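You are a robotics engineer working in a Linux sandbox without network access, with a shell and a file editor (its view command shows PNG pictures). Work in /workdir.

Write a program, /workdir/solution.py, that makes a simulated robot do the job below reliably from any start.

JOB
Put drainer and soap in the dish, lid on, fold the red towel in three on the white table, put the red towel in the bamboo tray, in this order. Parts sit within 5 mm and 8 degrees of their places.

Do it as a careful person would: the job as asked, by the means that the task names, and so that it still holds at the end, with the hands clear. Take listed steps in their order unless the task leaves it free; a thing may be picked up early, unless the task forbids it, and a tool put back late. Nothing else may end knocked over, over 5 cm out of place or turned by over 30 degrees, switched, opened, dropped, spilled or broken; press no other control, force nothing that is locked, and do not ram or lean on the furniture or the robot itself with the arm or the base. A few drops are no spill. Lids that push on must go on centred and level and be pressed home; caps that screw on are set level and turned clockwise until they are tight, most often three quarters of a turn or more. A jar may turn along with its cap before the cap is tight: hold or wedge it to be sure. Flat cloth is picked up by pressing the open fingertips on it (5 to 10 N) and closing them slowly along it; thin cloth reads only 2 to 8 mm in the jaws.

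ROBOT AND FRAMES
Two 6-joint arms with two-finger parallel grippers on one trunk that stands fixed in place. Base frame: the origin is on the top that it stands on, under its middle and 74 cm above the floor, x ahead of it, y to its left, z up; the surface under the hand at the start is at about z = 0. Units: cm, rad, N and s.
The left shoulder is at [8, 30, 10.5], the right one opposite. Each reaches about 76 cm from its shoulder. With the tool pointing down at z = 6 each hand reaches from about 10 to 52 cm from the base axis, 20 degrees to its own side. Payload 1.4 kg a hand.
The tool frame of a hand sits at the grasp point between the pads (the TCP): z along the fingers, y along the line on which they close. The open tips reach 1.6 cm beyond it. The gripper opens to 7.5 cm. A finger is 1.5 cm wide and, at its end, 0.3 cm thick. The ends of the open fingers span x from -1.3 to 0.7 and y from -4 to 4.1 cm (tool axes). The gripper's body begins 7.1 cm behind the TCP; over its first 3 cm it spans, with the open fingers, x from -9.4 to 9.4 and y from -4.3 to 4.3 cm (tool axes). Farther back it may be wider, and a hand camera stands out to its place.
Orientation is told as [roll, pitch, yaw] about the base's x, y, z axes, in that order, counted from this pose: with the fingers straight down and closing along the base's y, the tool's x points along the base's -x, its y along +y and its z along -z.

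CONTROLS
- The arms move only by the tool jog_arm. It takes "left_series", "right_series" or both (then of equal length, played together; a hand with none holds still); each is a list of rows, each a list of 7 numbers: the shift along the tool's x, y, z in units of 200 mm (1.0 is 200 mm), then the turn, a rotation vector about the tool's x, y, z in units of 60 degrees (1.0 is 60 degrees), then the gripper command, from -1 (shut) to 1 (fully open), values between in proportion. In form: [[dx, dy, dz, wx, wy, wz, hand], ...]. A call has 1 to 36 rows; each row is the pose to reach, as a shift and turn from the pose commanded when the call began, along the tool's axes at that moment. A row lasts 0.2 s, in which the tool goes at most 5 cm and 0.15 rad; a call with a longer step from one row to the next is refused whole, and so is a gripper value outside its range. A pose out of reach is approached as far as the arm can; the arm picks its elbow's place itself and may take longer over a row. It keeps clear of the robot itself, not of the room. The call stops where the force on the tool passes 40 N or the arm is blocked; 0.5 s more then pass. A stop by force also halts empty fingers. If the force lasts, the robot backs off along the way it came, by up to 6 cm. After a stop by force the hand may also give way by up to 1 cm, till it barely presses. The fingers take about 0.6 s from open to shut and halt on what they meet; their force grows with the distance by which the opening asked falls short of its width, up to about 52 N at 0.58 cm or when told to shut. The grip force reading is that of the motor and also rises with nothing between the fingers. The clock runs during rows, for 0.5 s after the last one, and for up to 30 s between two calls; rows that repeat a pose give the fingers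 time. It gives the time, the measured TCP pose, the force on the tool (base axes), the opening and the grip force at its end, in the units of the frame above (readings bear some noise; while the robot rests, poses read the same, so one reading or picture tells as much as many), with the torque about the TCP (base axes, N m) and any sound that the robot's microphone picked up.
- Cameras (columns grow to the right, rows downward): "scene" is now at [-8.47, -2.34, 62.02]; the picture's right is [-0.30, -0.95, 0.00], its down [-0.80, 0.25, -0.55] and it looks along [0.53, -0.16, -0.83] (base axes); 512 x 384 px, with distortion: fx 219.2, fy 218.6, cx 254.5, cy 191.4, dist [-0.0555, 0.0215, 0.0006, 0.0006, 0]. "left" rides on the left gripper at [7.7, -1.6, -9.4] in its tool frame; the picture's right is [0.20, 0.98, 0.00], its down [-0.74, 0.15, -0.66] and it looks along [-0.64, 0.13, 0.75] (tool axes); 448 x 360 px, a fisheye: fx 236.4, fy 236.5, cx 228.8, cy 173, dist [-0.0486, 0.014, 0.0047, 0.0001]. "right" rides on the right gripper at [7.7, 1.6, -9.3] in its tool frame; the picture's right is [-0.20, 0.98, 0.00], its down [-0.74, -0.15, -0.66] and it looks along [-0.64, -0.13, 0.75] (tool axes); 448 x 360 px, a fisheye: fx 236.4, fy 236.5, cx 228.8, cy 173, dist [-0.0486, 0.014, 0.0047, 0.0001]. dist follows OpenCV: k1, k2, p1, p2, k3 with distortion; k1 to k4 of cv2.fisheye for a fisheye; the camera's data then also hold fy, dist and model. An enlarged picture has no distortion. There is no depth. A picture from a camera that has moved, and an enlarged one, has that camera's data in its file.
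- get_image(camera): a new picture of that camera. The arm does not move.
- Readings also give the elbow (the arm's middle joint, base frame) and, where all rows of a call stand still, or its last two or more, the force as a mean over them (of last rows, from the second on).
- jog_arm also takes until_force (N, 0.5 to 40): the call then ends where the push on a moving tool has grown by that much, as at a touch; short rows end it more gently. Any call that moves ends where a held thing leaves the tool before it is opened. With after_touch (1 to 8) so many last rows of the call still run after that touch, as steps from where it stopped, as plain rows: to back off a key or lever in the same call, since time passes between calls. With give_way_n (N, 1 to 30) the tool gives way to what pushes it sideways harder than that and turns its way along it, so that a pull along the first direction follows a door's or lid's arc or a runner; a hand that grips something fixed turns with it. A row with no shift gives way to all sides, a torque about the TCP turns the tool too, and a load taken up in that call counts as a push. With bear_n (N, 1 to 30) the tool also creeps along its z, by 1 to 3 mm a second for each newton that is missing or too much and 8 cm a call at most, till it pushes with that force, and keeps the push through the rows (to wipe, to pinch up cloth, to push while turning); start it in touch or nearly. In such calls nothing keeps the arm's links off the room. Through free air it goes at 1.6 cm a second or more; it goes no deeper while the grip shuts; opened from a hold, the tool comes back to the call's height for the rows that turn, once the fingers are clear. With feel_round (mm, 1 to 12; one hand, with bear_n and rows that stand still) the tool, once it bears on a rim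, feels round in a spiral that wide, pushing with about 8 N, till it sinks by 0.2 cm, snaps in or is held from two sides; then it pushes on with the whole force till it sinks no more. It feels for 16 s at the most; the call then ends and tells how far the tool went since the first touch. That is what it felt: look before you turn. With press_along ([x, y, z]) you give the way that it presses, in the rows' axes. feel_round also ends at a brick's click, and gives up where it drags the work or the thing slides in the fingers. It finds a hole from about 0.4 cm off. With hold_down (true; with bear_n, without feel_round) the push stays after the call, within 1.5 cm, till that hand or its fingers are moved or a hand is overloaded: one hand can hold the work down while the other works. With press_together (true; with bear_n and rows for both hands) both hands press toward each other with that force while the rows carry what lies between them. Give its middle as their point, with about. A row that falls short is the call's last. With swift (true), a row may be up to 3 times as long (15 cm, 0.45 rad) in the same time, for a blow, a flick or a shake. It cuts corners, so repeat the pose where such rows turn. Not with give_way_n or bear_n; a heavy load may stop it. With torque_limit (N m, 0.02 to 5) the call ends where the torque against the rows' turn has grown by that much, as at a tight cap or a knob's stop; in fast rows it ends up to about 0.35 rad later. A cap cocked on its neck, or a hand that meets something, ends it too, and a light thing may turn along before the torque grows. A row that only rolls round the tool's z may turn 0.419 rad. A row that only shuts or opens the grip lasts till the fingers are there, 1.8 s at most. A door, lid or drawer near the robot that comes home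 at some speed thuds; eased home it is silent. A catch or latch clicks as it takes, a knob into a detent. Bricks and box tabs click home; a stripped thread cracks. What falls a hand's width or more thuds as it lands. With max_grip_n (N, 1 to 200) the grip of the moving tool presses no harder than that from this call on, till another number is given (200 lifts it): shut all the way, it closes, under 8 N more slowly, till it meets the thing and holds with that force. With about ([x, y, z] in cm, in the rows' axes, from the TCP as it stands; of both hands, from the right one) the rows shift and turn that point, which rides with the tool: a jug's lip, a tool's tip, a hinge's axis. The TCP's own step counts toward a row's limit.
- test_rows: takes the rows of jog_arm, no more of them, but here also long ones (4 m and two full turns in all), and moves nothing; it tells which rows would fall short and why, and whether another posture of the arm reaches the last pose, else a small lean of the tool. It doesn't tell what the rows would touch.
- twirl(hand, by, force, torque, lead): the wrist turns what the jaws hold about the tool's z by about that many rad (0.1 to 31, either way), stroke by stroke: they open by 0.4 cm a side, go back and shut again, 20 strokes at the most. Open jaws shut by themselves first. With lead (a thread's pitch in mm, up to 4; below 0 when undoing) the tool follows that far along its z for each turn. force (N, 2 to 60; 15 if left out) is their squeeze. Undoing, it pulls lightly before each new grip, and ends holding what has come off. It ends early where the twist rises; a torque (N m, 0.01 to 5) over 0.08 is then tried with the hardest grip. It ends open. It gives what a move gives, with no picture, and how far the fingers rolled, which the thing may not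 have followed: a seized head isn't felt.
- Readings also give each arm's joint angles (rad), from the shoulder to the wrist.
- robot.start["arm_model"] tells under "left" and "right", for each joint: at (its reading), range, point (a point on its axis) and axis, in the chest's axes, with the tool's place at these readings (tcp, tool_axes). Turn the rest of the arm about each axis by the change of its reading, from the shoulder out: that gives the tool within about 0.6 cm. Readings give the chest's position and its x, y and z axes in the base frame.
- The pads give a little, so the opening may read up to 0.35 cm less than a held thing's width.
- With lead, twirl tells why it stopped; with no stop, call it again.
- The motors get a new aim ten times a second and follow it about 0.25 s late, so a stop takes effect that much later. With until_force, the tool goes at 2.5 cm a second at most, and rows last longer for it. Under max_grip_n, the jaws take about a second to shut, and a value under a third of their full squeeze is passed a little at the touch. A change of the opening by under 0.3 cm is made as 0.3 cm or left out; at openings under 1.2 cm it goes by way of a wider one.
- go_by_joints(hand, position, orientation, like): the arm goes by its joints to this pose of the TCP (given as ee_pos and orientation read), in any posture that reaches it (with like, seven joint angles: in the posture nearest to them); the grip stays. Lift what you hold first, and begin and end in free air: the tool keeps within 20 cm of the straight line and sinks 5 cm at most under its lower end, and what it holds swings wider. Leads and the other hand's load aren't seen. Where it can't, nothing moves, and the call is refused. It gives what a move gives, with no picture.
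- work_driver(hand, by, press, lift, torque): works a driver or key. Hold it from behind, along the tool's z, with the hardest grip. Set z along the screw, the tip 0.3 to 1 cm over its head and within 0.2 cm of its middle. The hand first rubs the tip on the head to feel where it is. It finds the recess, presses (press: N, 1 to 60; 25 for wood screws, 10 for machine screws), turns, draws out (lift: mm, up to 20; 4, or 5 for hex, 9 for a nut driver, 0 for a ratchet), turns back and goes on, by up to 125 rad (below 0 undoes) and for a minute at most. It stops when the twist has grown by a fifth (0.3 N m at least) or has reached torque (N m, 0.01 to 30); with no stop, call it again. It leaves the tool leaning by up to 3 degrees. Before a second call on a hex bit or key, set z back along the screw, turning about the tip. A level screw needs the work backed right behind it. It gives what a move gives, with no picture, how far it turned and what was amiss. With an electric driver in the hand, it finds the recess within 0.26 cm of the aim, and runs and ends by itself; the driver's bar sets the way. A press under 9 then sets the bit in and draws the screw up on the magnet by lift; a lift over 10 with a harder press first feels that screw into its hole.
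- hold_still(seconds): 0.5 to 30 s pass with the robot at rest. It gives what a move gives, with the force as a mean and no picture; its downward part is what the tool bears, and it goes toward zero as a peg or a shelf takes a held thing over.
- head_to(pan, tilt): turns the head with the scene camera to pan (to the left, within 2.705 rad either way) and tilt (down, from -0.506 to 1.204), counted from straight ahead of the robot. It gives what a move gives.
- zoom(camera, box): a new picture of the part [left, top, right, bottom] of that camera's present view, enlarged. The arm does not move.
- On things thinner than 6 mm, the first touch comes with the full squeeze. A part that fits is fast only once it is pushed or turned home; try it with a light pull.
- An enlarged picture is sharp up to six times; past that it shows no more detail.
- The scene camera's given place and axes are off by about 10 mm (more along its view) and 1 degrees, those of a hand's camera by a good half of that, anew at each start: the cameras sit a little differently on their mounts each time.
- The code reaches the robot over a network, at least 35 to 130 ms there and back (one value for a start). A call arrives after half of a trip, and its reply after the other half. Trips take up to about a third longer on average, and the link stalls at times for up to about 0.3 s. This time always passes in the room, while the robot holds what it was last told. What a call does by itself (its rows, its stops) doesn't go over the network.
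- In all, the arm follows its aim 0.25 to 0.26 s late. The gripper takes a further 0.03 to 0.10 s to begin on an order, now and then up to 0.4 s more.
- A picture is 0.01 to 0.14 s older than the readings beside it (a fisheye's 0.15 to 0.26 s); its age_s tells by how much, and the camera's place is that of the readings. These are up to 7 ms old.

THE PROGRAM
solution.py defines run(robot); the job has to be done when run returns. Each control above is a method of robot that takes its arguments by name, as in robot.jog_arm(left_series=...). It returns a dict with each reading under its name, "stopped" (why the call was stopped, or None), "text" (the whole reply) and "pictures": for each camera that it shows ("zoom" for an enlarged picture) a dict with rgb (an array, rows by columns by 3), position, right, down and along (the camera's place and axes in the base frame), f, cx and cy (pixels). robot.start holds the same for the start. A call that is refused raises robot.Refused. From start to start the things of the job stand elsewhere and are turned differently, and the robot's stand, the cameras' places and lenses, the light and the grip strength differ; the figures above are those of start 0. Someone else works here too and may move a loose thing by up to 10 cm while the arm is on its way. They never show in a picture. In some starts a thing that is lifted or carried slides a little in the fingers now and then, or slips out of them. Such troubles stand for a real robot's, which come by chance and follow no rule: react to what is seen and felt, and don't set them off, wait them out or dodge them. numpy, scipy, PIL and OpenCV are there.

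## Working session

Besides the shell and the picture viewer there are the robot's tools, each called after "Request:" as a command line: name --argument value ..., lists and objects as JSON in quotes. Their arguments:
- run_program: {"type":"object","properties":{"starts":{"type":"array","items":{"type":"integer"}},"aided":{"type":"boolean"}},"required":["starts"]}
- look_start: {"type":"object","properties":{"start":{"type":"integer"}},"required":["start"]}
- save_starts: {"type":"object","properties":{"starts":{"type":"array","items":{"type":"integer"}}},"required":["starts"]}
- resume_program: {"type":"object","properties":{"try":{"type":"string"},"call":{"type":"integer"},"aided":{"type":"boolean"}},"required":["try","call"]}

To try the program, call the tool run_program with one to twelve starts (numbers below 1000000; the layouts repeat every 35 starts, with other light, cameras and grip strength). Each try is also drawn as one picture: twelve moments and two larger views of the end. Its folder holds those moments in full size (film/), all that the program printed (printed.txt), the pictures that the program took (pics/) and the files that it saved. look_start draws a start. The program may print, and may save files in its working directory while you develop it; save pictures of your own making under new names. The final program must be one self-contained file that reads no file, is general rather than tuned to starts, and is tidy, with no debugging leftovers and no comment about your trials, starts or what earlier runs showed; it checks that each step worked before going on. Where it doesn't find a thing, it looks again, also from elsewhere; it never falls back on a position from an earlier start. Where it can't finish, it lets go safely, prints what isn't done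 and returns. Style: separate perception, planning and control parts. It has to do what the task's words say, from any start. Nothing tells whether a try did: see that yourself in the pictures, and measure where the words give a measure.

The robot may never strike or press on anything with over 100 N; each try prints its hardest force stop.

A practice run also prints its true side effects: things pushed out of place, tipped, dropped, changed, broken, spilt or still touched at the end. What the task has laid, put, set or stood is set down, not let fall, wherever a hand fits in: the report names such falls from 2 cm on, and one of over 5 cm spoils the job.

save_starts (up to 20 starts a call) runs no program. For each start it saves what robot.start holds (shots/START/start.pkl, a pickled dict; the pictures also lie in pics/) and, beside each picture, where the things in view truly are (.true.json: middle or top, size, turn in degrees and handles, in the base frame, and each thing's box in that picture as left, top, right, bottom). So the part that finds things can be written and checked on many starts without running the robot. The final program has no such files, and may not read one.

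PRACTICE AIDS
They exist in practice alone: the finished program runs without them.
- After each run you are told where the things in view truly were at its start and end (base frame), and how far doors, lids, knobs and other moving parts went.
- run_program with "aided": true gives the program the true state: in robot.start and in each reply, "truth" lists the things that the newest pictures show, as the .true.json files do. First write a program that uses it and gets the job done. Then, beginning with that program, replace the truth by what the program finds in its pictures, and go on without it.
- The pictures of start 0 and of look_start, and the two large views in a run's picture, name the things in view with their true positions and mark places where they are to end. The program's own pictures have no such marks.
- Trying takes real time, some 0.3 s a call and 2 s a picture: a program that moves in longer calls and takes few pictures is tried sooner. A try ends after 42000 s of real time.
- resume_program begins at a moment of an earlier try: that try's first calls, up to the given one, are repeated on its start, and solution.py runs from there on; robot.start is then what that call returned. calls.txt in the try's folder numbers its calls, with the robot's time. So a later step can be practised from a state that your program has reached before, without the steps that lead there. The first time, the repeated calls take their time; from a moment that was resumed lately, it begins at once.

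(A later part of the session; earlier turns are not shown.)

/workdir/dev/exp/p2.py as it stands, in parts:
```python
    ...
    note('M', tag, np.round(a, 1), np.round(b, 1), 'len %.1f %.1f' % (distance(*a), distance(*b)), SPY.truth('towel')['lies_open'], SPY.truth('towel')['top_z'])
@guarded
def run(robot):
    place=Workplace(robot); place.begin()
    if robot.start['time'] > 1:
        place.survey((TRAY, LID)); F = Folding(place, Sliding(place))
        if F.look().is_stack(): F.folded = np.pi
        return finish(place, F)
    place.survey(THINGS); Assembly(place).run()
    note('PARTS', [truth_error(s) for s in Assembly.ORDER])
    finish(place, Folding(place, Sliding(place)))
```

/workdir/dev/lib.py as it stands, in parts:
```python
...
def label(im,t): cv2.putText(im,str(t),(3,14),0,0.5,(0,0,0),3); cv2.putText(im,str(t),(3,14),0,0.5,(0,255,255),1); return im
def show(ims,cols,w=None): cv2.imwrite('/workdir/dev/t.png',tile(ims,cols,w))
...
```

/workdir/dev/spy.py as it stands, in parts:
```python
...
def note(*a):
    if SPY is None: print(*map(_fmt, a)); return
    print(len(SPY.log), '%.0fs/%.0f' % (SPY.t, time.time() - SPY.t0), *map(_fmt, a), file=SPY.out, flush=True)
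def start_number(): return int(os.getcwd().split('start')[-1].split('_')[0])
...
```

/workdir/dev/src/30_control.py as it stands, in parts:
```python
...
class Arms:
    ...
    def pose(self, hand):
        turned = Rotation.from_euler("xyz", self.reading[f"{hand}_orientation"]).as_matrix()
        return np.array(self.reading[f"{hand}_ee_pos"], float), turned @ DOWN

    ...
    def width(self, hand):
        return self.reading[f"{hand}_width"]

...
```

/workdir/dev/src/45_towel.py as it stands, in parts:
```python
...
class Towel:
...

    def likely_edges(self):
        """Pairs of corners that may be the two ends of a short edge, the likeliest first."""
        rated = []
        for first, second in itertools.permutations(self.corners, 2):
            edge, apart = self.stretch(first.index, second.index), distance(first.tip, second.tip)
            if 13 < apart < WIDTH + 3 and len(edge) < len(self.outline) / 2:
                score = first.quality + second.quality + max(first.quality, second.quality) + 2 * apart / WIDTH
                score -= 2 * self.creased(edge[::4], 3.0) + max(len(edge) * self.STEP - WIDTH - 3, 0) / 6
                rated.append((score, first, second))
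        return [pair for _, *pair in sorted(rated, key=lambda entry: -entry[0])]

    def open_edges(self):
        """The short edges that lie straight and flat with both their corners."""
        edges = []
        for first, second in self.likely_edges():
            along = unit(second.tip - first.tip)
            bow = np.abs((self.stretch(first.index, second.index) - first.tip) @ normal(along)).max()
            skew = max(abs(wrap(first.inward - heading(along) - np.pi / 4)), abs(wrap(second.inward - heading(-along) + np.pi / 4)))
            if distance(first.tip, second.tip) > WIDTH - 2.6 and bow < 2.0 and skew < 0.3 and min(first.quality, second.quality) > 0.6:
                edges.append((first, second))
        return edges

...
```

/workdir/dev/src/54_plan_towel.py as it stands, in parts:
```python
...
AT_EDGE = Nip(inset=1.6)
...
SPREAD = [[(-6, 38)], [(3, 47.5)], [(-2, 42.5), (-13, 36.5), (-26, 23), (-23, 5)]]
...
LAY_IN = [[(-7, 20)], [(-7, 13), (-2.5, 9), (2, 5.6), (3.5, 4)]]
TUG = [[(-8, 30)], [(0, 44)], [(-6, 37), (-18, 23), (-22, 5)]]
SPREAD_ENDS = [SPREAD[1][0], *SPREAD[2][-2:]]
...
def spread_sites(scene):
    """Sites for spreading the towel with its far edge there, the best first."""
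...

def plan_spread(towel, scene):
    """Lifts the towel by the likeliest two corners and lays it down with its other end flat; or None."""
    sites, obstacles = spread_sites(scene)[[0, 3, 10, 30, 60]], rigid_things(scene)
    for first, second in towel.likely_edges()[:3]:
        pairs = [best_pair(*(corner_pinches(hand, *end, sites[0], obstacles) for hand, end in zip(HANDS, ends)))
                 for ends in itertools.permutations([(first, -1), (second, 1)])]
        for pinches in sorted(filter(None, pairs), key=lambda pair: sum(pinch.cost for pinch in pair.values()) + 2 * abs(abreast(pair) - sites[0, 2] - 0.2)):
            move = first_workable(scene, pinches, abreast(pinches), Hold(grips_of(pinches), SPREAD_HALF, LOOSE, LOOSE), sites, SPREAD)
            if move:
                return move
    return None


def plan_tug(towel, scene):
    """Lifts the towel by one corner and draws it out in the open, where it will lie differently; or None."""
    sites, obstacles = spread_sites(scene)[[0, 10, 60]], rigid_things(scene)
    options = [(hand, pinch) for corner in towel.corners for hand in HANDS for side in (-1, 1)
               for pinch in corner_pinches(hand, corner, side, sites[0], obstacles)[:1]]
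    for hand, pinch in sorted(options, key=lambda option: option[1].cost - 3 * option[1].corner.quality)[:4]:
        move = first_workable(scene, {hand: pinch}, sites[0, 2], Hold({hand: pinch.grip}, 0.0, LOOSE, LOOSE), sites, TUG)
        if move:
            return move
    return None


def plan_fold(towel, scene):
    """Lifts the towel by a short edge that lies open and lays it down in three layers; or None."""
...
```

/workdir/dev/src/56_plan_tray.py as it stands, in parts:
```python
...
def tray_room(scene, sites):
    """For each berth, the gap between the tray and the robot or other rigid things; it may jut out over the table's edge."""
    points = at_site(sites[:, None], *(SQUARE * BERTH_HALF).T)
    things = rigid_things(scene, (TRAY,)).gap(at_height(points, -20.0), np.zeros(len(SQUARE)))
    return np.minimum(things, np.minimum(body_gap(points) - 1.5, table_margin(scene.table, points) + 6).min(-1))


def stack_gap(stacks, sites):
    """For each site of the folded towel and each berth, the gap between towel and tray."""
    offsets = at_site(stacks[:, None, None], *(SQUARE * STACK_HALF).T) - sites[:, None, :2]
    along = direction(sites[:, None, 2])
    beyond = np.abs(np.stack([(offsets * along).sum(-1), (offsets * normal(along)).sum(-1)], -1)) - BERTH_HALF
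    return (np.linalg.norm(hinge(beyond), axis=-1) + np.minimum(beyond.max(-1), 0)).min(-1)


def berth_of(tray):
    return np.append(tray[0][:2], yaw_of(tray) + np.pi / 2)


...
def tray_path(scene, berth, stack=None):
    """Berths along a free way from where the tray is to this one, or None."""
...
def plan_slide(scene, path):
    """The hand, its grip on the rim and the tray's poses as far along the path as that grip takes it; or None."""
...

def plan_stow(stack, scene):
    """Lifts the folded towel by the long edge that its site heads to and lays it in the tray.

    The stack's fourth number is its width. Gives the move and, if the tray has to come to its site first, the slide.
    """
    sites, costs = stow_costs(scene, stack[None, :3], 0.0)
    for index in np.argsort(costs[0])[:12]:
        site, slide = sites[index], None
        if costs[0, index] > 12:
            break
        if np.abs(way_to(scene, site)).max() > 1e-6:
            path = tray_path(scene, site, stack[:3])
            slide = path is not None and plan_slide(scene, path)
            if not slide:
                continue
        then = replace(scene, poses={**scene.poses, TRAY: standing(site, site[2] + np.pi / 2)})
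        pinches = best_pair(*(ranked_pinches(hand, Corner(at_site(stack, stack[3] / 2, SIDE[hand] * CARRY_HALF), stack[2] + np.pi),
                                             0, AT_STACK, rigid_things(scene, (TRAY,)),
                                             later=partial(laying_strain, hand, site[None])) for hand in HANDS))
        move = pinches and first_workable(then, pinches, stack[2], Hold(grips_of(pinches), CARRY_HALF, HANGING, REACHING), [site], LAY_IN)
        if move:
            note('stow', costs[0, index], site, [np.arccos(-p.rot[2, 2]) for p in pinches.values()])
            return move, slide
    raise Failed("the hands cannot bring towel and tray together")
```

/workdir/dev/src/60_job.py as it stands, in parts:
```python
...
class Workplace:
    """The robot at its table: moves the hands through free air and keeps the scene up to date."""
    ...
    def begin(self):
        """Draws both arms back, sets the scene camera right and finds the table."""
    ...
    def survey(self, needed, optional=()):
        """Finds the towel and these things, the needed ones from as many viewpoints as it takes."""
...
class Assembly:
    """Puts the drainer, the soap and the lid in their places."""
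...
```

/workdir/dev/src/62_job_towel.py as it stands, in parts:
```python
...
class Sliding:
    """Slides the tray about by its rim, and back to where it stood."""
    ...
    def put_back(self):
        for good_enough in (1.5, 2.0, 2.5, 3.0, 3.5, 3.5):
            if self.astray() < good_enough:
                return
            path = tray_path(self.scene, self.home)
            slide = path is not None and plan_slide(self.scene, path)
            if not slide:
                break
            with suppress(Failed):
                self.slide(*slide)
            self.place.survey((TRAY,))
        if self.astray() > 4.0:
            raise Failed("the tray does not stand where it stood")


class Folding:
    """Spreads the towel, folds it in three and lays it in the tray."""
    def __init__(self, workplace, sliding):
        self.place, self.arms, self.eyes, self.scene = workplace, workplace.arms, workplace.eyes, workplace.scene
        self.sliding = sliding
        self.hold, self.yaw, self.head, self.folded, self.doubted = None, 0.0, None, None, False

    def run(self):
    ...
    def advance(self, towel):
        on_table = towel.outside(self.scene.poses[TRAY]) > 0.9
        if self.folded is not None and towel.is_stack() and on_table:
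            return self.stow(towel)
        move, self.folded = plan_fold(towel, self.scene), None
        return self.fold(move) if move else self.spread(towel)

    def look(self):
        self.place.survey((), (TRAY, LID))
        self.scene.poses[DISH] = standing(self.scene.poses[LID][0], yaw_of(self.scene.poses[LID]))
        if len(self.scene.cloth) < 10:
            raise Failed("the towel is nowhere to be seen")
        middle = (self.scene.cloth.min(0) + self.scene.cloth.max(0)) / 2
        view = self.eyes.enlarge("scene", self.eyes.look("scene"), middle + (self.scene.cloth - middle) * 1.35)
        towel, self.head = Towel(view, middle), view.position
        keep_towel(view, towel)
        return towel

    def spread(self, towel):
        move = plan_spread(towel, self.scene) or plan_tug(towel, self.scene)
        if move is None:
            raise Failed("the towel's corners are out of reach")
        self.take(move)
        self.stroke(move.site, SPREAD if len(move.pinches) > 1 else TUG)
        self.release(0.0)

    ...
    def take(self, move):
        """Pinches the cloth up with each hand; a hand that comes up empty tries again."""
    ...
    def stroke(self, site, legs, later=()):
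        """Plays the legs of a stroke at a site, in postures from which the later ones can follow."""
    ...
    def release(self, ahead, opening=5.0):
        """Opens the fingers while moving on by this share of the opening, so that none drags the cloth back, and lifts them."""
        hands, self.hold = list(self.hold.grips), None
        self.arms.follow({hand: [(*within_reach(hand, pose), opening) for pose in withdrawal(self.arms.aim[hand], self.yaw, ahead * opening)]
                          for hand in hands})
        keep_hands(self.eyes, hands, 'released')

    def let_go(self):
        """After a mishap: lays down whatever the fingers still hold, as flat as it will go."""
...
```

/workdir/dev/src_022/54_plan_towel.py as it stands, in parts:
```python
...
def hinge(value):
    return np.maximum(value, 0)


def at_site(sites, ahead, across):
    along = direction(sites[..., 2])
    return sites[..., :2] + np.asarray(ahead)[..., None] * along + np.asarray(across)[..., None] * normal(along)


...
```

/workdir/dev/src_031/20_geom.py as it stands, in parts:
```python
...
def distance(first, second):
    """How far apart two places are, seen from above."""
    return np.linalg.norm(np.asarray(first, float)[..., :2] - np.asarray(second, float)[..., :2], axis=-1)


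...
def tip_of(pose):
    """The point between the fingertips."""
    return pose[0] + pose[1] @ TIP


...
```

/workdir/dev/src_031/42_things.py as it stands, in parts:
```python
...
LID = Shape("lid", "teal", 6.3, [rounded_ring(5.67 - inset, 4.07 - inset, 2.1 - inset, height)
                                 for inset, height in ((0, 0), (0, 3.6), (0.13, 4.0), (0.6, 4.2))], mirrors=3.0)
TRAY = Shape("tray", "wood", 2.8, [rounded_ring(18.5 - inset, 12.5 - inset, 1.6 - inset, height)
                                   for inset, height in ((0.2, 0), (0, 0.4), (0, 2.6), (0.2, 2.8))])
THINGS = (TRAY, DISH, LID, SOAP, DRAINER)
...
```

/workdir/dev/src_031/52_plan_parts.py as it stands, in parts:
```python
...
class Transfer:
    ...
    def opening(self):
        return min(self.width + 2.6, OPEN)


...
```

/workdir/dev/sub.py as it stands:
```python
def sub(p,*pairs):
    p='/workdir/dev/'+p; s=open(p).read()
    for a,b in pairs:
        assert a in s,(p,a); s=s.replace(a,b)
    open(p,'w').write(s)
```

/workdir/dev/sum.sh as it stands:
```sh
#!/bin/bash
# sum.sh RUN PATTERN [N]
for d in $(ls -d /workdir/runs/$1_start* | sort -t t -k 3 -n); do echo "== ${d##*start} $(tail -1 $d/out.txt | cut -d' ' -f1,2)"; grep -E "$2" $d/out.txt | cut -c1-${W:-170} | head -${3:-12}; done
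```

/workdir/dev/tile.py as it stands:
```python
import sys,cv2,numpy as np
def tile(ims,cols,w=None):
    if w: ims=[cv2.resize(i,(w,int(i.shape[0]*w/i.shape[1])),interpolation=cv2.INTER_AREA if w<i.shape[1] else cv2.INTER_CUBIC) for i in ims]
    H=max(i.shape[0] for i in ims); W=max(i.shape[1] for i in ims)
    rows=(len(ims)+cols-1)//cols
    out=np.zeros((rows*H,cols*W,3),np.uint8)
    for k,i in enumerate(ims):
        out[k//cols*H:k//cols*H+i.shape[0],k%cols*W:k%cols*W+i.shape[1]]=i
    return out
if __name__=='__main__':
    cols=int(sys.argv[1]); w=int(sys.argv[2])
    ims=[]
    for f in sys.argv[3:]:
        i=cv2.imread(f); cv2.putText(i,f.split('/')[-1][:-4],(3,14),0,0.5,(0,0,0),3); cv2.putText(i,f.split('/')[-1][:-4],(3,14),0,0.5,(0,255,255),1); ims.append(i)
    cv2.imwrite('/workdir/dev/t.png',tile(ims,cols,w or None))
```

```bash
cd /workdir/dev; python3 - <<'E'
from sub import sub
sub('src/56_plan_tray.py',('''def plan_stow(stack, scene):''','''def slide_to(scene, berth, stack=None):
    path = tray_path(scene, berth, stack)
    return None if path is None else plan_slide(scene, path)


def plan_clearing(scene):
    """A slide that takes the tray away from where the towel is best spread; None if there is little to gain."""
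    site = spread_sites(replace(scene, poses={shape: pose for shape, pose in scene.poses.items() if shape is not TRAY}))[0]
    changes = np.array(list(itertools.product(range(-20, 21, 2), range(-20, 21, 2), np.radians(range(-24, 25, 12)))))
    sites, now = berth_of(scene.poses[TRAY]) + changes, len(changes) // 2
    gap = stack_gap(np.array([[*at_site(site, ahead, 0), site[2]] for ahead in (-5, -19)]), sites).min(0)
    room = tray_room(scene, sites)
    cost = distance(changes, (0, 0)) / 10 + 1.5 * np.abs(changes[:, 2]) + hinge(8 - gap) + 2 * hinge(min(room[now], 4) - room)
    best = np.argsort(cost)[:60:6]
    return next(filter(None, (slide_to(scene, site) for site in sites[best[cost[best] < cost[now] - 3]])), None)


def plan_stow(stack, scene):'''),
('''            path = tray_path(scene, site, stack[:3])
            slide = path is not None and plan_slide(scene, path)
''','''            slide = slide_to(scene, site, stack[:3])
'''))
sub('src/62_job_towel.py',('''            path = tray_path(self.scene, self.home)
            slide = path is not None and plan_slide(self.scene, path)
''','''            slide = slide_to(self.scene, self.home)
'''),
('''        move, self.folded = plan_fold(towel, self.scene), None
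''','''        slide = on_table and plan_clearing(self.scene)
        if slide:
            return self.sliding.slide(*slide)
        move, self.folded = plan_fold(towel, self.scene), None
'''),
('''        self.place.survey((), (TRAY, LID))
''','''        self.scene.poses = {shape: self.scene.poses[shape] for shape in (TRAY, LID)}
        self.place.survey((), (TRAY, LID))
'''),
('''        move = plan_spread(towel, self.scene) or plan_tug(towel, self.scene)
''','''        """Lays the towel out anew. It is taken by what hung lowest the last time, where it is least tangled."""
        loose = towel.corners_clear_of(self.dropped)
        move = plan_spread(towel.likely_edges(loose), self.scene) or plan_tug(loose, self.scene) or plan_tug(towel.corners, self.scene)
'''),
('''        self.hold, self.yaw, self.head, self.folded, self.doubted = None, 0.0, None, None, False
''','''        self.hold, self.yaw = None, 0.0  # how the hands hold the towel, and abreast of which heading
        self.dropped = []  # where they last let go of it
        self.folded = None  # once it is folded: the heading toward its lowest edge
        self.head = None  # where the head's camera saw it from
        self.doubted = False  # whether a hand's camera has just failed to find it
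'''),
('''        hands, self.hold = list(self.hold.grips), None
''','''        hands, self.hold = list(self.hold.grips), None
        if any(self.arms.opening[hand] == 0 and self.arms.width(hand) > AT_EDGE.thickness for hand in hands):
            self.dropped = [tip_of(self.arms.pose(hand)) for hand in hands]
'''))
sub('src/54_plan_towel.py',('def plan_spread(towel, scene):','def plan_spread(edges, scene):'),('towel.likely_edges()[:3]','edges[:3]'),
('Lifts the towel by the likeliest two corners and','Lifts the towel by both corners of one of these edges and'),
('def plan_tug(towel, scene):','def plan_tug(corners, scene):'),('for corner in towel.corners for hand','for corner in corners for hand'),('by one corner and draws','by one of these corners and draws'),
('TUG = [[(-8, 30)], [(0, 44)], [(-6, 37), (-18, 23), (-22, 5)]]','TUG = [[(-8, 38)], [(4, 51)], [(-1, 45), (-26, 15), (-27, 5)]]'))
sub('src/45_towel.py',('''    def likely_edges(self):
        """Pairs of corners that''','''    def corners_clear_of(self, places):
        """The corners that lie well away from the line between two places, or from one."""
        line = np.linspace(places[0], places[-1], 9) if places else []
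        return [corner for corner in self.corners if all(distance(corner.tip, point) > 12 for point in line)]

    def likely_edges(self, corners):
        """Pairs of these corners that'''),('itertools.permutations(self.corners, 2)','itertools.permutations(corners, 2)'),('in self.likely_edges():','in self.likely_edges(self.corners):'))
sub('spy.py',('towel.likely_edges()','towel.likely_edges(towel.corners)'))
open('exp/p4.py','w').write('''@guarded
def run(robot):
    place=Workplace(robot); place.begin(); place.survey(THINGS); Assembly(place).run(); F = Folding(place, Sliding(place)); n = start_number(); r = np.random.default_rng(n)
    towel = F.look(); slide = plan_clearing(F.scene)
    if slide: F.sliding.slide(*slide); towel = F.look()
    edges = towel.likely_edges(towel.corners)[1:]; cs = towel.corners
    move = (n % 2 and plan_spread([edges[k] for k in r.permutation(len(edges))], F.scene)) or plan_tug([cs[r.integers(len(cs))]], F.scene) or plan_tug(cs, F.scene)
    try: F.take(move); F.stroke(move.site, SPREAD if len(move.pinches) > 1 else TUG); F.release(0.0)
    except Failed as e: note('failed', e); F.let_go()
    for k in range(6):
        try:
            towel = F.look()
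            if towel.open_edges(): return note('OPEN after', k)
            if k < 5: F.advance(towel)
        except Failed as e: note('failed', e); F.let_go()
''')
E
./mk.sh p4
```

```text
(no output)
```

Request:
run_program --starts '[81,86,88,90,93,95,97,98,99,100,102,104]' --aided true

```text
start 81: the program ran to its end; ended at 234 s after 195 calls; force stops 0; side effects: none; picture: runs/033_start81/film.png
truly, at the start (base frame, cm): teal soap dish middle [34.6, -25.5, 0.7], turned 72.0 degrees; slatted soap drainer middle [49.2, -49.5, 0.7], turned -12.0 degrees; purple soap bar middle [45.3, -29.5, 1.0], turned -122.0 degrees; teal china lid middle [28.7, -46.7, 3.2], turned 32.0 degrees; red towel middle [35.5, -2.6, 2.0], its own corners [[44.3, 8.5, 0.7], [30.2, 1.8, 0.3], [24.2, -3.8, 3.5], [45.8, -10.3, 0.3]], 28% lying open; white table top [29.1, -3.2, 0.0], turned 84.0 degrees; bamboo tray inside top [37.8, 25.1, 0.6], turned 81.0 degrees; bamboo tray middle [37.8, 25.1, 1.4], turned 81.0 degrees; succulent middle [-5.5, -60.7, 5.3], turned 84.0 degrees
truly, at the end (base frame, cm): teal soap dish middle [35.0, -25.6, 0.7], turned 72.0 degrees; teal china lid middle [35.1, -25.7, 3.7], turned 72.0 degrees; red towel middle [27.1, 0.2, 0.6], its own corners [[46.5, -14.0, 0.3], [45.1, 15.8, 0.3], [15.8, 11.4, 1.5], [16.3, -13.5, 1.4]], 66% lying open; white table top [29.1, -3.2, 0.0], turned 84.0 degrees; bamboo tray inside top [43.6, 36.5, 0.6], turned 82.0 degrees; bamboo tray middle [43.6, 36.5, 1.4], turned 82.0 degrees

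start 86: the program ran to its end; ended at 355 s after 262 calls; force stops 0; side effects: none; picture: runs/033_start86/film.png
truly, at the start (base frame, cm): teal soap dish middle [52.3, -30.6, 0.7], turned -28.0 degrees; slatted soap drainer middle [53.8, -47.9, 0.7], turned 170.0 degrees; purple soap bar middle [37.4, -28.9, 1.0], turned 54.0 degrees; teal china lid middle [19.3, -42.3, 3.2], turned -130.0 degrees; red towel middle [39.3, -2.5, 1.9], its own corners [[53.2, 2.3, 0.6], [37.6, 4.6, 0.4], [19.8, -0.4, 2.4], [43.8, -15.2, 0.3]], 30% lying open; white table top [30.2, -5.4, 0.0], turned 92.0 degrees; bamboo tray inside top [39.8, 25.7, 0.6], turned 77.0 degrees; bamboo tray middle [39.8, 25.7, 1.4], turned 77.0 degrees; succulent middle [4.3, -67.3, 5.3], turned 92.0 degrees
truly, at the end (base frame, cm): teal soap dish middle [51.9, -31.2, 0.7], turned -28.0 degrees; teal china lid middle [52.0, -31.1, 3.7], turned -28.0 degrees; red towel middle [28.2, 5.0, 1.9], its own corners [[47.7, 5.1, 0.3], [39.1, 2.5, 0.8], [20.4, 5.5, 5.7], [27.8, -1.2, 0.3]], 28% lying open; white table top [30.2, -5.4, 0.0], turned 92.0 degrees; bamboo tray inside top [39.3, 39.6, 0.6], turned 79.0 degrees; bamboo tray middle [39.3, 39.6, 1.4], turned 79.0 degrees

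start 88: the program ran to its end; ended at 320 s after 251 calls; force stops 0; side effects: none; picture: runs/033_start88/film.png
truly, at the start (base frame, cm): teal soap dish middle [18.1, 5.5, 0.7], turned -46.0 degrees; slatted soap drainer middle [27.9, -25.8, 0.7], turned -3.0 degrees; purple soap bar middle [34.7, -7.1, 1.0], turned 20.0 degrees; teal china lid middle [15.6, -14.8, 3.2], turned 23.0 degrees; red towel middle [42.0, 17.7, 1.9], its own corners [[54.4, 25.1, 0.5], [39.0, 24.3, 0.3], [31.1, 19.7, 2.8], [49.9, 6.6, 0.3]], 29% lying open; white table top [29.5, 22.6, 0.0], turned 56.0 degrees; bamboo tray inside top [54.7, 51.1, 0.6], turned 65.0 degrees; bamboo tray middle [54.7, 51.1, 1.4], turned 65.0 degrees
truly, at the end (base frame, cm): teal soap dish middle [18.0, 5.5, 0.7], turned -46.0 degrees; teal china lid middle [18.0, 5.2, 3.7], turned -46.0 degrees; red towel middle [25.4, 21.1, 1.2], its own corners [[37.7, 33.7, 0.3], [17.6, 18.5, 4.0], [20.5, 13.0, 0.3], [45.4, 19.2, 0.3]], 45% lying open; white table top [29.5, 22.6, 0.0], turned 56.0 degrees; bamboo tray inside top [54.7, 51.1, 0.6], turned 65.0 degrees

start 90: the program ran to its end; ended at 341 s after 251 calls; force stops 0; side effects: none; picture: runs/033_start90/film.png
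truly, at the start (base frame, cm): teal soap dish middle [32.2, -30.3, 0.7], turned 65.0 degrees; slatted soap drainer middle [31.1, -15.0, 0.7], turned 143.0 degrees; purple soap bar middle [48.9, -24.0, 1.0], turned -141.0 degrees; teal china lid middle [14.5, -16.6, 3.2], turned 128.0 degrees; red towel middle [40.0, 8.0, 2.0], its own corners [[49.0, 19.9, 1.8], [35.3, 14.0, 0.3], [21.0, 0.7, 0.3], [49.7, -1.9, 0.5]], 33% lying open; white table top [25.4, 9.1, 0.0], turned 78.0 degrees; bamboo tray inside top [45.1, 45.5, 0.6], turned 69.0 degrees; bamboo tray middle [45.1, 45.5, 1.4], turned 69.0 degrees
truly, at the end (base frame, cm): teal soap dish middle [32.6, -30.6, 0.7], turned 65.0 degrees; teal china lid middle [32.7, -30.7, 3.7], turned 65.0 degrees; red towel middle [21.4, 0.5, 1.3], its own corners [[26.4, -4.6, 0.8], [23.4, -9.1, 4.5], [30.5, 19.2, 0.3], [16.3, 16.3, 0.3]], 41% lying open; white table top [25.4, 9.1, 0.0], turned 78.0 degrees; bamboo tray inside top [45.1, 45.5, 0.6], turned 69.0 degrees

start 93: the program ran to its end; ended at 218 s after 188 calls; force stops 0; side effects: none; picture: runs/033_start93/film.png
truly, at the start (base frame, cm): teal soap dish middle [36.0, -46.4, 0.7], turned -13.0 degrees; slatted soap drainer middle [46.2, -26.5, 0.7], turned 51.0 degrees; purple soap bar middle [25.2, -23.8, 1.0], turned 13.0 degrees; teal china lid middle [18.4, -41.6, 3.2], turned 88.0 degrees; red towel middle [29.5, -4.9, 2.0], its own corners [[42.0, 2.5, 0.9], [26.1, 1.1, 0.3], [10.3, -6.3, 2.5], [37.0, -16.3, 0.3]], 29% lying open; white table top [23.5, -1.0, 0.0], turned 84.0 degrees; bamboo tray inside top [39.5, 37.2, 0.6], turned 102.0 degrees; bamboo tray middle [39.5, 37.2, 1.4], turned 102.0 degrees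; succulent middle [-10.9, -58.7, 5.3], turned 84.0 degrees
truly, at the end (base frame, cm): teal soap dish middle [35.9, -46.9, 0.7], turned -13.0 degrees; teal china lid middle [36.2, -46.8, 3.7], turned 167.0 degrees; red towel middle [29.4, -1.1, 0.7], its own corners [[31.5, 8.3, 0.8], [19.1, -14.3, 1.9], [45.0, -15.8, 0.3], [43.6, 13.7, 0.3]], 62% lying open; white table top [23.5, -1.0, 0.0], turned 84.0 degrees; bamboo tray inside top [39.5, 37.2, 0.6], turned 102.0 degrees; bamboo tray middle [39.5, 37.2, 1.4], turned 102.0 degrees

start 95: the program ran to its end; ended at 373 s after 291 calls; force stops 0; side effects: none; picture: runs/033_start95/film.png
truly, at the start (base frame, cm): teal soap dish middle [40.1, -33.0, 0.7], turned -32.0 degrees; slatted soap drainer middle [50.9, -3.3, 0.7], turned -68.0 degrees; purple soap bar middle [40.4, -15.5, 1.0], turned -3.0 degrees; teal china lid middle [23.5, -23.4, 3.2], turned -118.0 degrees; red towel middle [36.5, 8.3, 1.9], its own corners [[47.4, 16.9, 0.3], [32.1, 13.7, 0.3], [26.8, 10.2, 3.6], [44.5, -2.5, 0.3]], 28% lying open; white table top [26.9, 9.5, 0.0], turned 84.0 degrees; bamboo tray inside top [39.4, 36.4, 0.6], turned 84.0 degrees; bamboo tray middle [39.4, 36.4, 1.4], turned 84.0 degrees
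truly, at the end (base frame, cm): teal soap dish middle [40.3, -32.7, 0.7], turned -32.0 degrees; teal china lid middle [40.5, -32.7, 3.7], turned 148.0 degrees; red towel middle [24.0, -3.9, 1.0], its own corners [[39.9, 5.7, 0.8], [32.4, -23.1, 0.3], [32.6, -11.5, 0.8], [23.0, 15.6, 1.0]], 49% lying open; white table top [26.9, 9.5, 0.0], turned 84.0 degrees; bamboo tray inside top [39.4, 36.4, 0.6], turned 84.0 degrees; bamboo tray middle [39.4, 36.4, 1.4], turned 84.0 degrees

start 97: the program ran to its end; ended at 373 s after 302 calls; force stops 0; side effects: none; picture: runs/033_start97/film.png
truly, at the start (base frame, cm): teal soap dish middle [37.1, -43.3, 0.7], turned 68.0 degrees; slatted soap drainer middle [53.7, -29.5, 0.7], turned -57.0 degrees; purple soap bar middle [50.9, -17.5, 1.0], turned 160.0 degrees; teal china lid middle [25.6, -24.8, 3.2], turned -76.0 degrees; red towel middle [37.8, 2.7, 2.0], its own corners [[46.5, 9.6, 3.8], [36.9, 10.8, 0.3], [18.3, 3.7, 0.3], [38.0, -9.8, 0.3]], 29% lying open; white table top [27.3, 1.2, 0.0], turned 83.0 degrees; bamboo tray inside top [41.6, 25.1, 0.6], turned 67.0 degrees; bamboo tray middle [41.6, 25.1, 1.4], turned 67.0 degrees
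truly, at the end (base frame, cm): teal soap dish middle [37.5, -43.4, 0.7], turned 69.0 degrees; teal china lid middle [37.8, -43.3, 3.7], turned -111.0 degrees; red towel middle [29.2, 3.7, 1.3], its own corners [[17.4, -6.0, 2.0], [21.2, 13.8, 1.5], [43.2, 17.0, 0.3], [46.2, -11.0, 0.3]], 48% lying open; white table top [27.3, 1.2, 0.0], turned 83.0 degrees; bamboo tray inside top [47.6, 38.2, 0.6], turned 66.0 degrees

start 98: the program ran to its end; ended at 355 s after 261 calls; force stops 0; side effects: none; picture: runs/033_start98/film.png
truly, at the start (base frame, cm): teal soap dish middle [23.2, -22.3, 0.7], turned 86.0 degrees; slatted soap drainer middle [33.8, -9.9, 0.7], turned 153.0 degrees; purple soap bar middle [15.5, 3.0, 1.0], turned -143.0 degrees; teal china lid middle [12.3, -8.9, 3.2], turned 68.0 degrees; red towel middle [38.9, 11.1, 2.0], its own corners [[53.1, 12.9, 1.2], [38.3, 18.2, 0.3], [30.9, 18.2, 3.1], [39.3, -2.3, 0.3]], 27% lying open; white table top [26.3, 22.7, 0.0], turned 58.0 degrees; bamboo tray inside top [47.0, 55.8, 0.6], turned 71.0 degrees; bamboo tray middle [47.0, 55.8, 1.4], turned 71.0 degrees
truly, at the end (base frame, cm): teal soap dish middle [22.5, -22.5, 0.7], turned 86.0 degrees; teal china lid middle [22.4, -22.7, 3.7], turned 86.0 degrees; red towel middle [26.0, 9.9, 1.9], its own corners [[40.4, -6.2, 0.3], [41.5, 8.2, 0.3], [17.0, 20.1, 0.8], [22.7, 18.1, 0.3]], 30% lying open; white table top [26.3, 22.7, 0.0], turned 58.0 degrees; bamboo tray inside top [47.0, 55.8, 0.6], turned 71.0 degrees

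start 99: the program ran to its end; ended at 352 s after 285 calls; force stops 0; side effects: none; picture: runs/033_start99/film.png
truly, at the start (base frame, cm): teal soap dish middle [38.8, -20.3, 0.7], turned 63.0 degrees; slatted soap drainer middle [46.5, -34.6, 0.7], turned -176.0 degrees; purple soap bar middle [50.8, -11.5, 1.0], turned 75.0 degrees; teal china lid middle [29.4, -39.2, 3.2], turned -87.0 degrees; red towel middle [39.7, 3.2, 2.0], its own corners [[52.5, 9.5, 0.9], [36.9, 9.7, 0.3], [29.9, 6.4, 3.1], [44.7, -8.2, 0.3]], 27% lying open; white table top [27.1, 3.9, 0.0], turned 80.0 degrees; bamboo tray inside top [40.3, 41.5, 0.6], turned 90.0 degrees; bamboo tray middle [40.3, 41.5, 1.4], turned 90.0 degrees
truly, at the end (base frame, cm): teal soap dish middle [38.6, -20.3, 0.7], turned 66.0 degrees; teal china lid middle [38.5, -20.4, 3.7], turned -112.0 degrees; red towel middle [24.6, 14.5, 0.8], its own corners [[32.8, -7.1, 0.5], [46.5, 19.3, 0.3], [27.4, 30.9, 1.3], [11.3, 7.0, 2.0]], 60% lying open; white table top [27.1, 3.9, 0.0], turned 80.0 degrees; bamboo tray inside top [40.5, 51.4, 0.6], turned 77.0 degrees

start 100: the program ran to its end; ended at 291 s after 235 calls; force stops 0; side effects: none; picture: runs/033_start100/film.png
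truly, at the start (base frame, cm): teal soap dish middle [33.6, -38.5, 0.7], turned 44.0 degrees; slatted soap drainer middle [53.8, -10.3, 0.7], turned -162.0 degrees; purple soap bar middle [36.0, -23.5, 1.0], turned -100.0 degrees; teal china lid middle [17.7, -7.0, 3.2], turned -51.0 degrees; red towel middle [33.1, 7.8, 2.0], its own corners [[44.3, 17.0, 0.4], [28.8, 13.4, 0.3], [13.8, 2.6, 2.3], [41.9, -1.9, 0.3]], 29% lying open; white table top [27.6, 9.5, 0.0], turned 84.0 degrees; bamboo tray inside top [37.6, 50.0, 0.6], turned 82.0 degrees; bamboo tray middle [37.6, 50.0, 1.4], turned 82.0 degrees
truly, at the end (base frame, cm): teal soap dish middle [33.6, -38.5, 0.7], turned 44.0 degrees; teal china lid middle [33.6, -38.4, 3.7], turned -136.0 degrees; red towel middle [23.2, -2.3, 1.1], its own corners [[24.6, 8.8, 3.1], [21.7, -5.0, 3.6], [35.6, -19.4, 0.3], [32.5, 9.7, 0.3]], 47% lying open; white table top [27.6, 9.5, 0.0], turned 84.0 degrees; bamboo tray inside top [37.6, 50.0, 0.6], turned 82.0 degrees

start 102: the program ran to its end; ended at 359 s after 236 calls; force stops 11, the hardest at 45 N; side effects: none; picture: runs/033_start102/film.png
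truly, at the start (base frame, cm): teal soap dish middle [35.9, -27.7, 0.7], turned 5.0 degrees; slatted soap drainer middle [54.3, -23.5, 0.7], turned -164.0 degrees; purple soap bar middle [35.5, -14.2, 1.0], turned 21.0 degrees; teal china lid middle [21.1, -15.3, 3.2], turned 82.0 degrees; red towel middle [36.9, 5.1, 2.0], its own corners [[48.7, 13.6, 0.8], [32.7, 10.6, 0.3], [26.0, 6.1, 3.2], [45.4, -5.1, 0.3]], 28% lying open; white table top [28.6, 7.4, 0.0], turned 85.0 degrees; bamboo tray inside top [37.4, 39.3, 0.6], turned 86.0 degrees; bamboo tray middle [37.4, 39.3, 1.4], turned 86.0 degrees
truly, at the end (base frame, cm): teal soap dish middle [35.9, -27.9, 0.7], turned 6.0 degrees; teal china lid middle [35.7, -28.1, 3.7], turned 5.0 degrees; red towel middle [29.7, -0.7, 0.6], its own corners [[46.6, 13.8, 0.3], [46.0, -16.0, 0.3], [20.7, -14.8, 1.8], [20.3, 14.5, 1.6]], 68% lying open; white table top [28.6, 7.4, 0.0], turned 85.0 degrees; bamboo tray inside top [37.4, 39.3, 0.6], turned 86.0 degrees; bamboo tray middle [37.4, 39.3, 1.4], turned 86.0 degrees

start 104: the program ran to its end; ended at 233 s after 205 calls; force stops 0; side effects: none; picture: runs/033_start104/film.png
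truly, at the start (base frame, cm): teal soap dish middle [35.0, -34.4, 0.7], turned -171.0 degrees; slatted soap drainer middle [48.6, -37.9, 0.7], turned 149.0 degrees; purple soap bar middle [53.7, -4.4, 1.0], turned -70.0 degrees; teal china lid middle [32.9, -19.9, 3.2], turned 169.0 degrees; red towel middle [34.2, 2.3, 2.0], its own corners [[48.4, 7.0, 1.0], [31.9, 9.5, 0.3], [14.0, 2.5, 0.3], [39.5, -10.2, 0.5]], 33% lying open; white table top [27.7, 4.6, 0.0], turned 77.0 degrees; bamboo tray inside top [42.2, 43.5, 0.6], turned 71.0 degrees; bamboo tray middle [42.2, 43.5, 1.4], turned 71.0 degrees
truly, at the end (base frame, cm): teal soap dish middle [35.0, -34.5, 0.7], turned -171.0 degrees; teal china lid middle [35.1, -34.6, 3.7], turned -172.0 degrees; red towel middle [26.3, -0.2, 1.1], its own corners [[27.9, 15.0, 1.0], [28.1, -3.5, 0.8], [33.7, -20.6, 0.3], [44.1, 7.1, 0.7]], 49% lying open; white table top [27.7, 4.6, 0.0], turned 77.0 degrees; bamboo tray inside top [42.2, 43.5, 0.6], turned 71.0 degrees
```

```bash
cd /workdir/dev; W=130 ./sum.sh 033 'failed|FAILED|CRASH|OPEN|LAG| ! ' 6 | cut -c1-130; cat > t51.py <<'E'
exec(open('/workdir/dev/lib.py').read())
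ims=[]
for d in sorted(glob.glob('/workdir/runs/%s_*'%sys.argv[1])):
    fs=sorted(glob.glob(d+'/*_towel.jpg')); fs=fs[2:] if ' slide ' in open(d+'/out.txt').read() else fs[1:]
    row=[label(cv2.imread(f),d.split('start')[-1]+' '+f.split('/')[-1][:3]) for f in fs][:6]; ims+=row+[np.zeros_like(row[0])]*(6-len(row))
show(ims,6,220)
E
python3 t51.py 033
```

```text
== 81 195 233s/727
195 233s/727 OPEN after 2
== 86 262 354s/1317
== 88 251 319s/1134
== 90 251 340s/1401
== 93 188 218s/841
188 218s/841 OPEN after 2
== 95 291 372s/1352
291 372s/1352 OPEN after 5
== 97 302 373s/1272
16 12s/27 failed the drainer is not where it should be
150 136s/250 ! jog_arm  [right hand out of reach, approached as far as the arm can: row 9 (row 9: the arm would meet the robot's b
151 136s/254 ! jog_arm  [right hand out of reach, approached as far as the arm can: row 1 (row 1: the arm would meet the robot's b
167 161s/399 LAG left 4.69
302 373s/1272 OPEN after 5
== 98 261 354s/928
50 42s/81 failed the soap is not where it should be
224 262s/689 ! jog_arm  [right hand out of reach, approached as far as the arm can: row 24 (row 24: the arm would meet the other a
225 263s/691 ! jog_arm  [right hand out of reach, approached as far as the arm can: row 1 (row 1: the arm would meet the other arm
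225 263s/691 failed an arm was stopped on its way
234 290s/761 ! jog_arm  [right hand out of reach, approached as far as the arm can: row 24 (row 24: the arm would meet the other a
234 290s/761 failed an arm was stopped on its way
== 99 285 352s/1328
146 135s/333 ! jog_arm stopped in row 5 (right hand): the held thing left the tool; the commanded pose is now the measured one 
156 155s/467 ! jog_arm stopped in row 26 (right hand): the held thing left the tool; the commanded pose is now the measured one 
158 155s/469 failed the towel has slipped or caught
163 174s/570 ! jog_arm  [right hand out of reach, approached as far as the arm can: row 10 (row 10: joint 6 at its end (1 is at th
164 175s/574 ! jog_arm  [right hand out of reach, approached as far as the arm can: row 1 (row 1: joint 6 at its end (1 is at the 
165 176s/576 ! jog_arm  [right hand out of reach, approached as far as the arm can: row 1 (row 1: joint 6 at its end (1 is at the 
== 100 235 290s/1019
85 76s/159 ! jog_arm stopped in row 6 (right hand): the held thing left the tool; the commanded pose is now the measured one 
85 76s/159 failed carrying the lid was cut short
235 290s/1019 OPEN after 3
== 102 236 358s/1428
167 200s/622 ! jog_arm stopped in row 21 (right hand): the force on the tool passed its limit at 40 N (the readings are from after
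168 200s/623 failed the towel has slipped or caught
171 213s/691 ! jog_arm stopped in row 19 (right hand): the force on the tool passed its limit at 42 N (the readings are from after
174 226s/762 ! jog_arm stopped in row 15 (right hand): the force on the tool passed its limit at 45 N (the readings are from after
177 238s/847 ! jog_arm stopped in row 19 (left hand): the force on the tool passed its limit at 40 N (the readings are from after 
180 252s/932 ! jog_arm stopped in row 14 (right hand): the force on the tool passed its limit at 40 N (the readings are from after
== 104 205 232s/679
44 33s/64 failed the soap is not where it should be
205 232s/679 OPEN after 2
```

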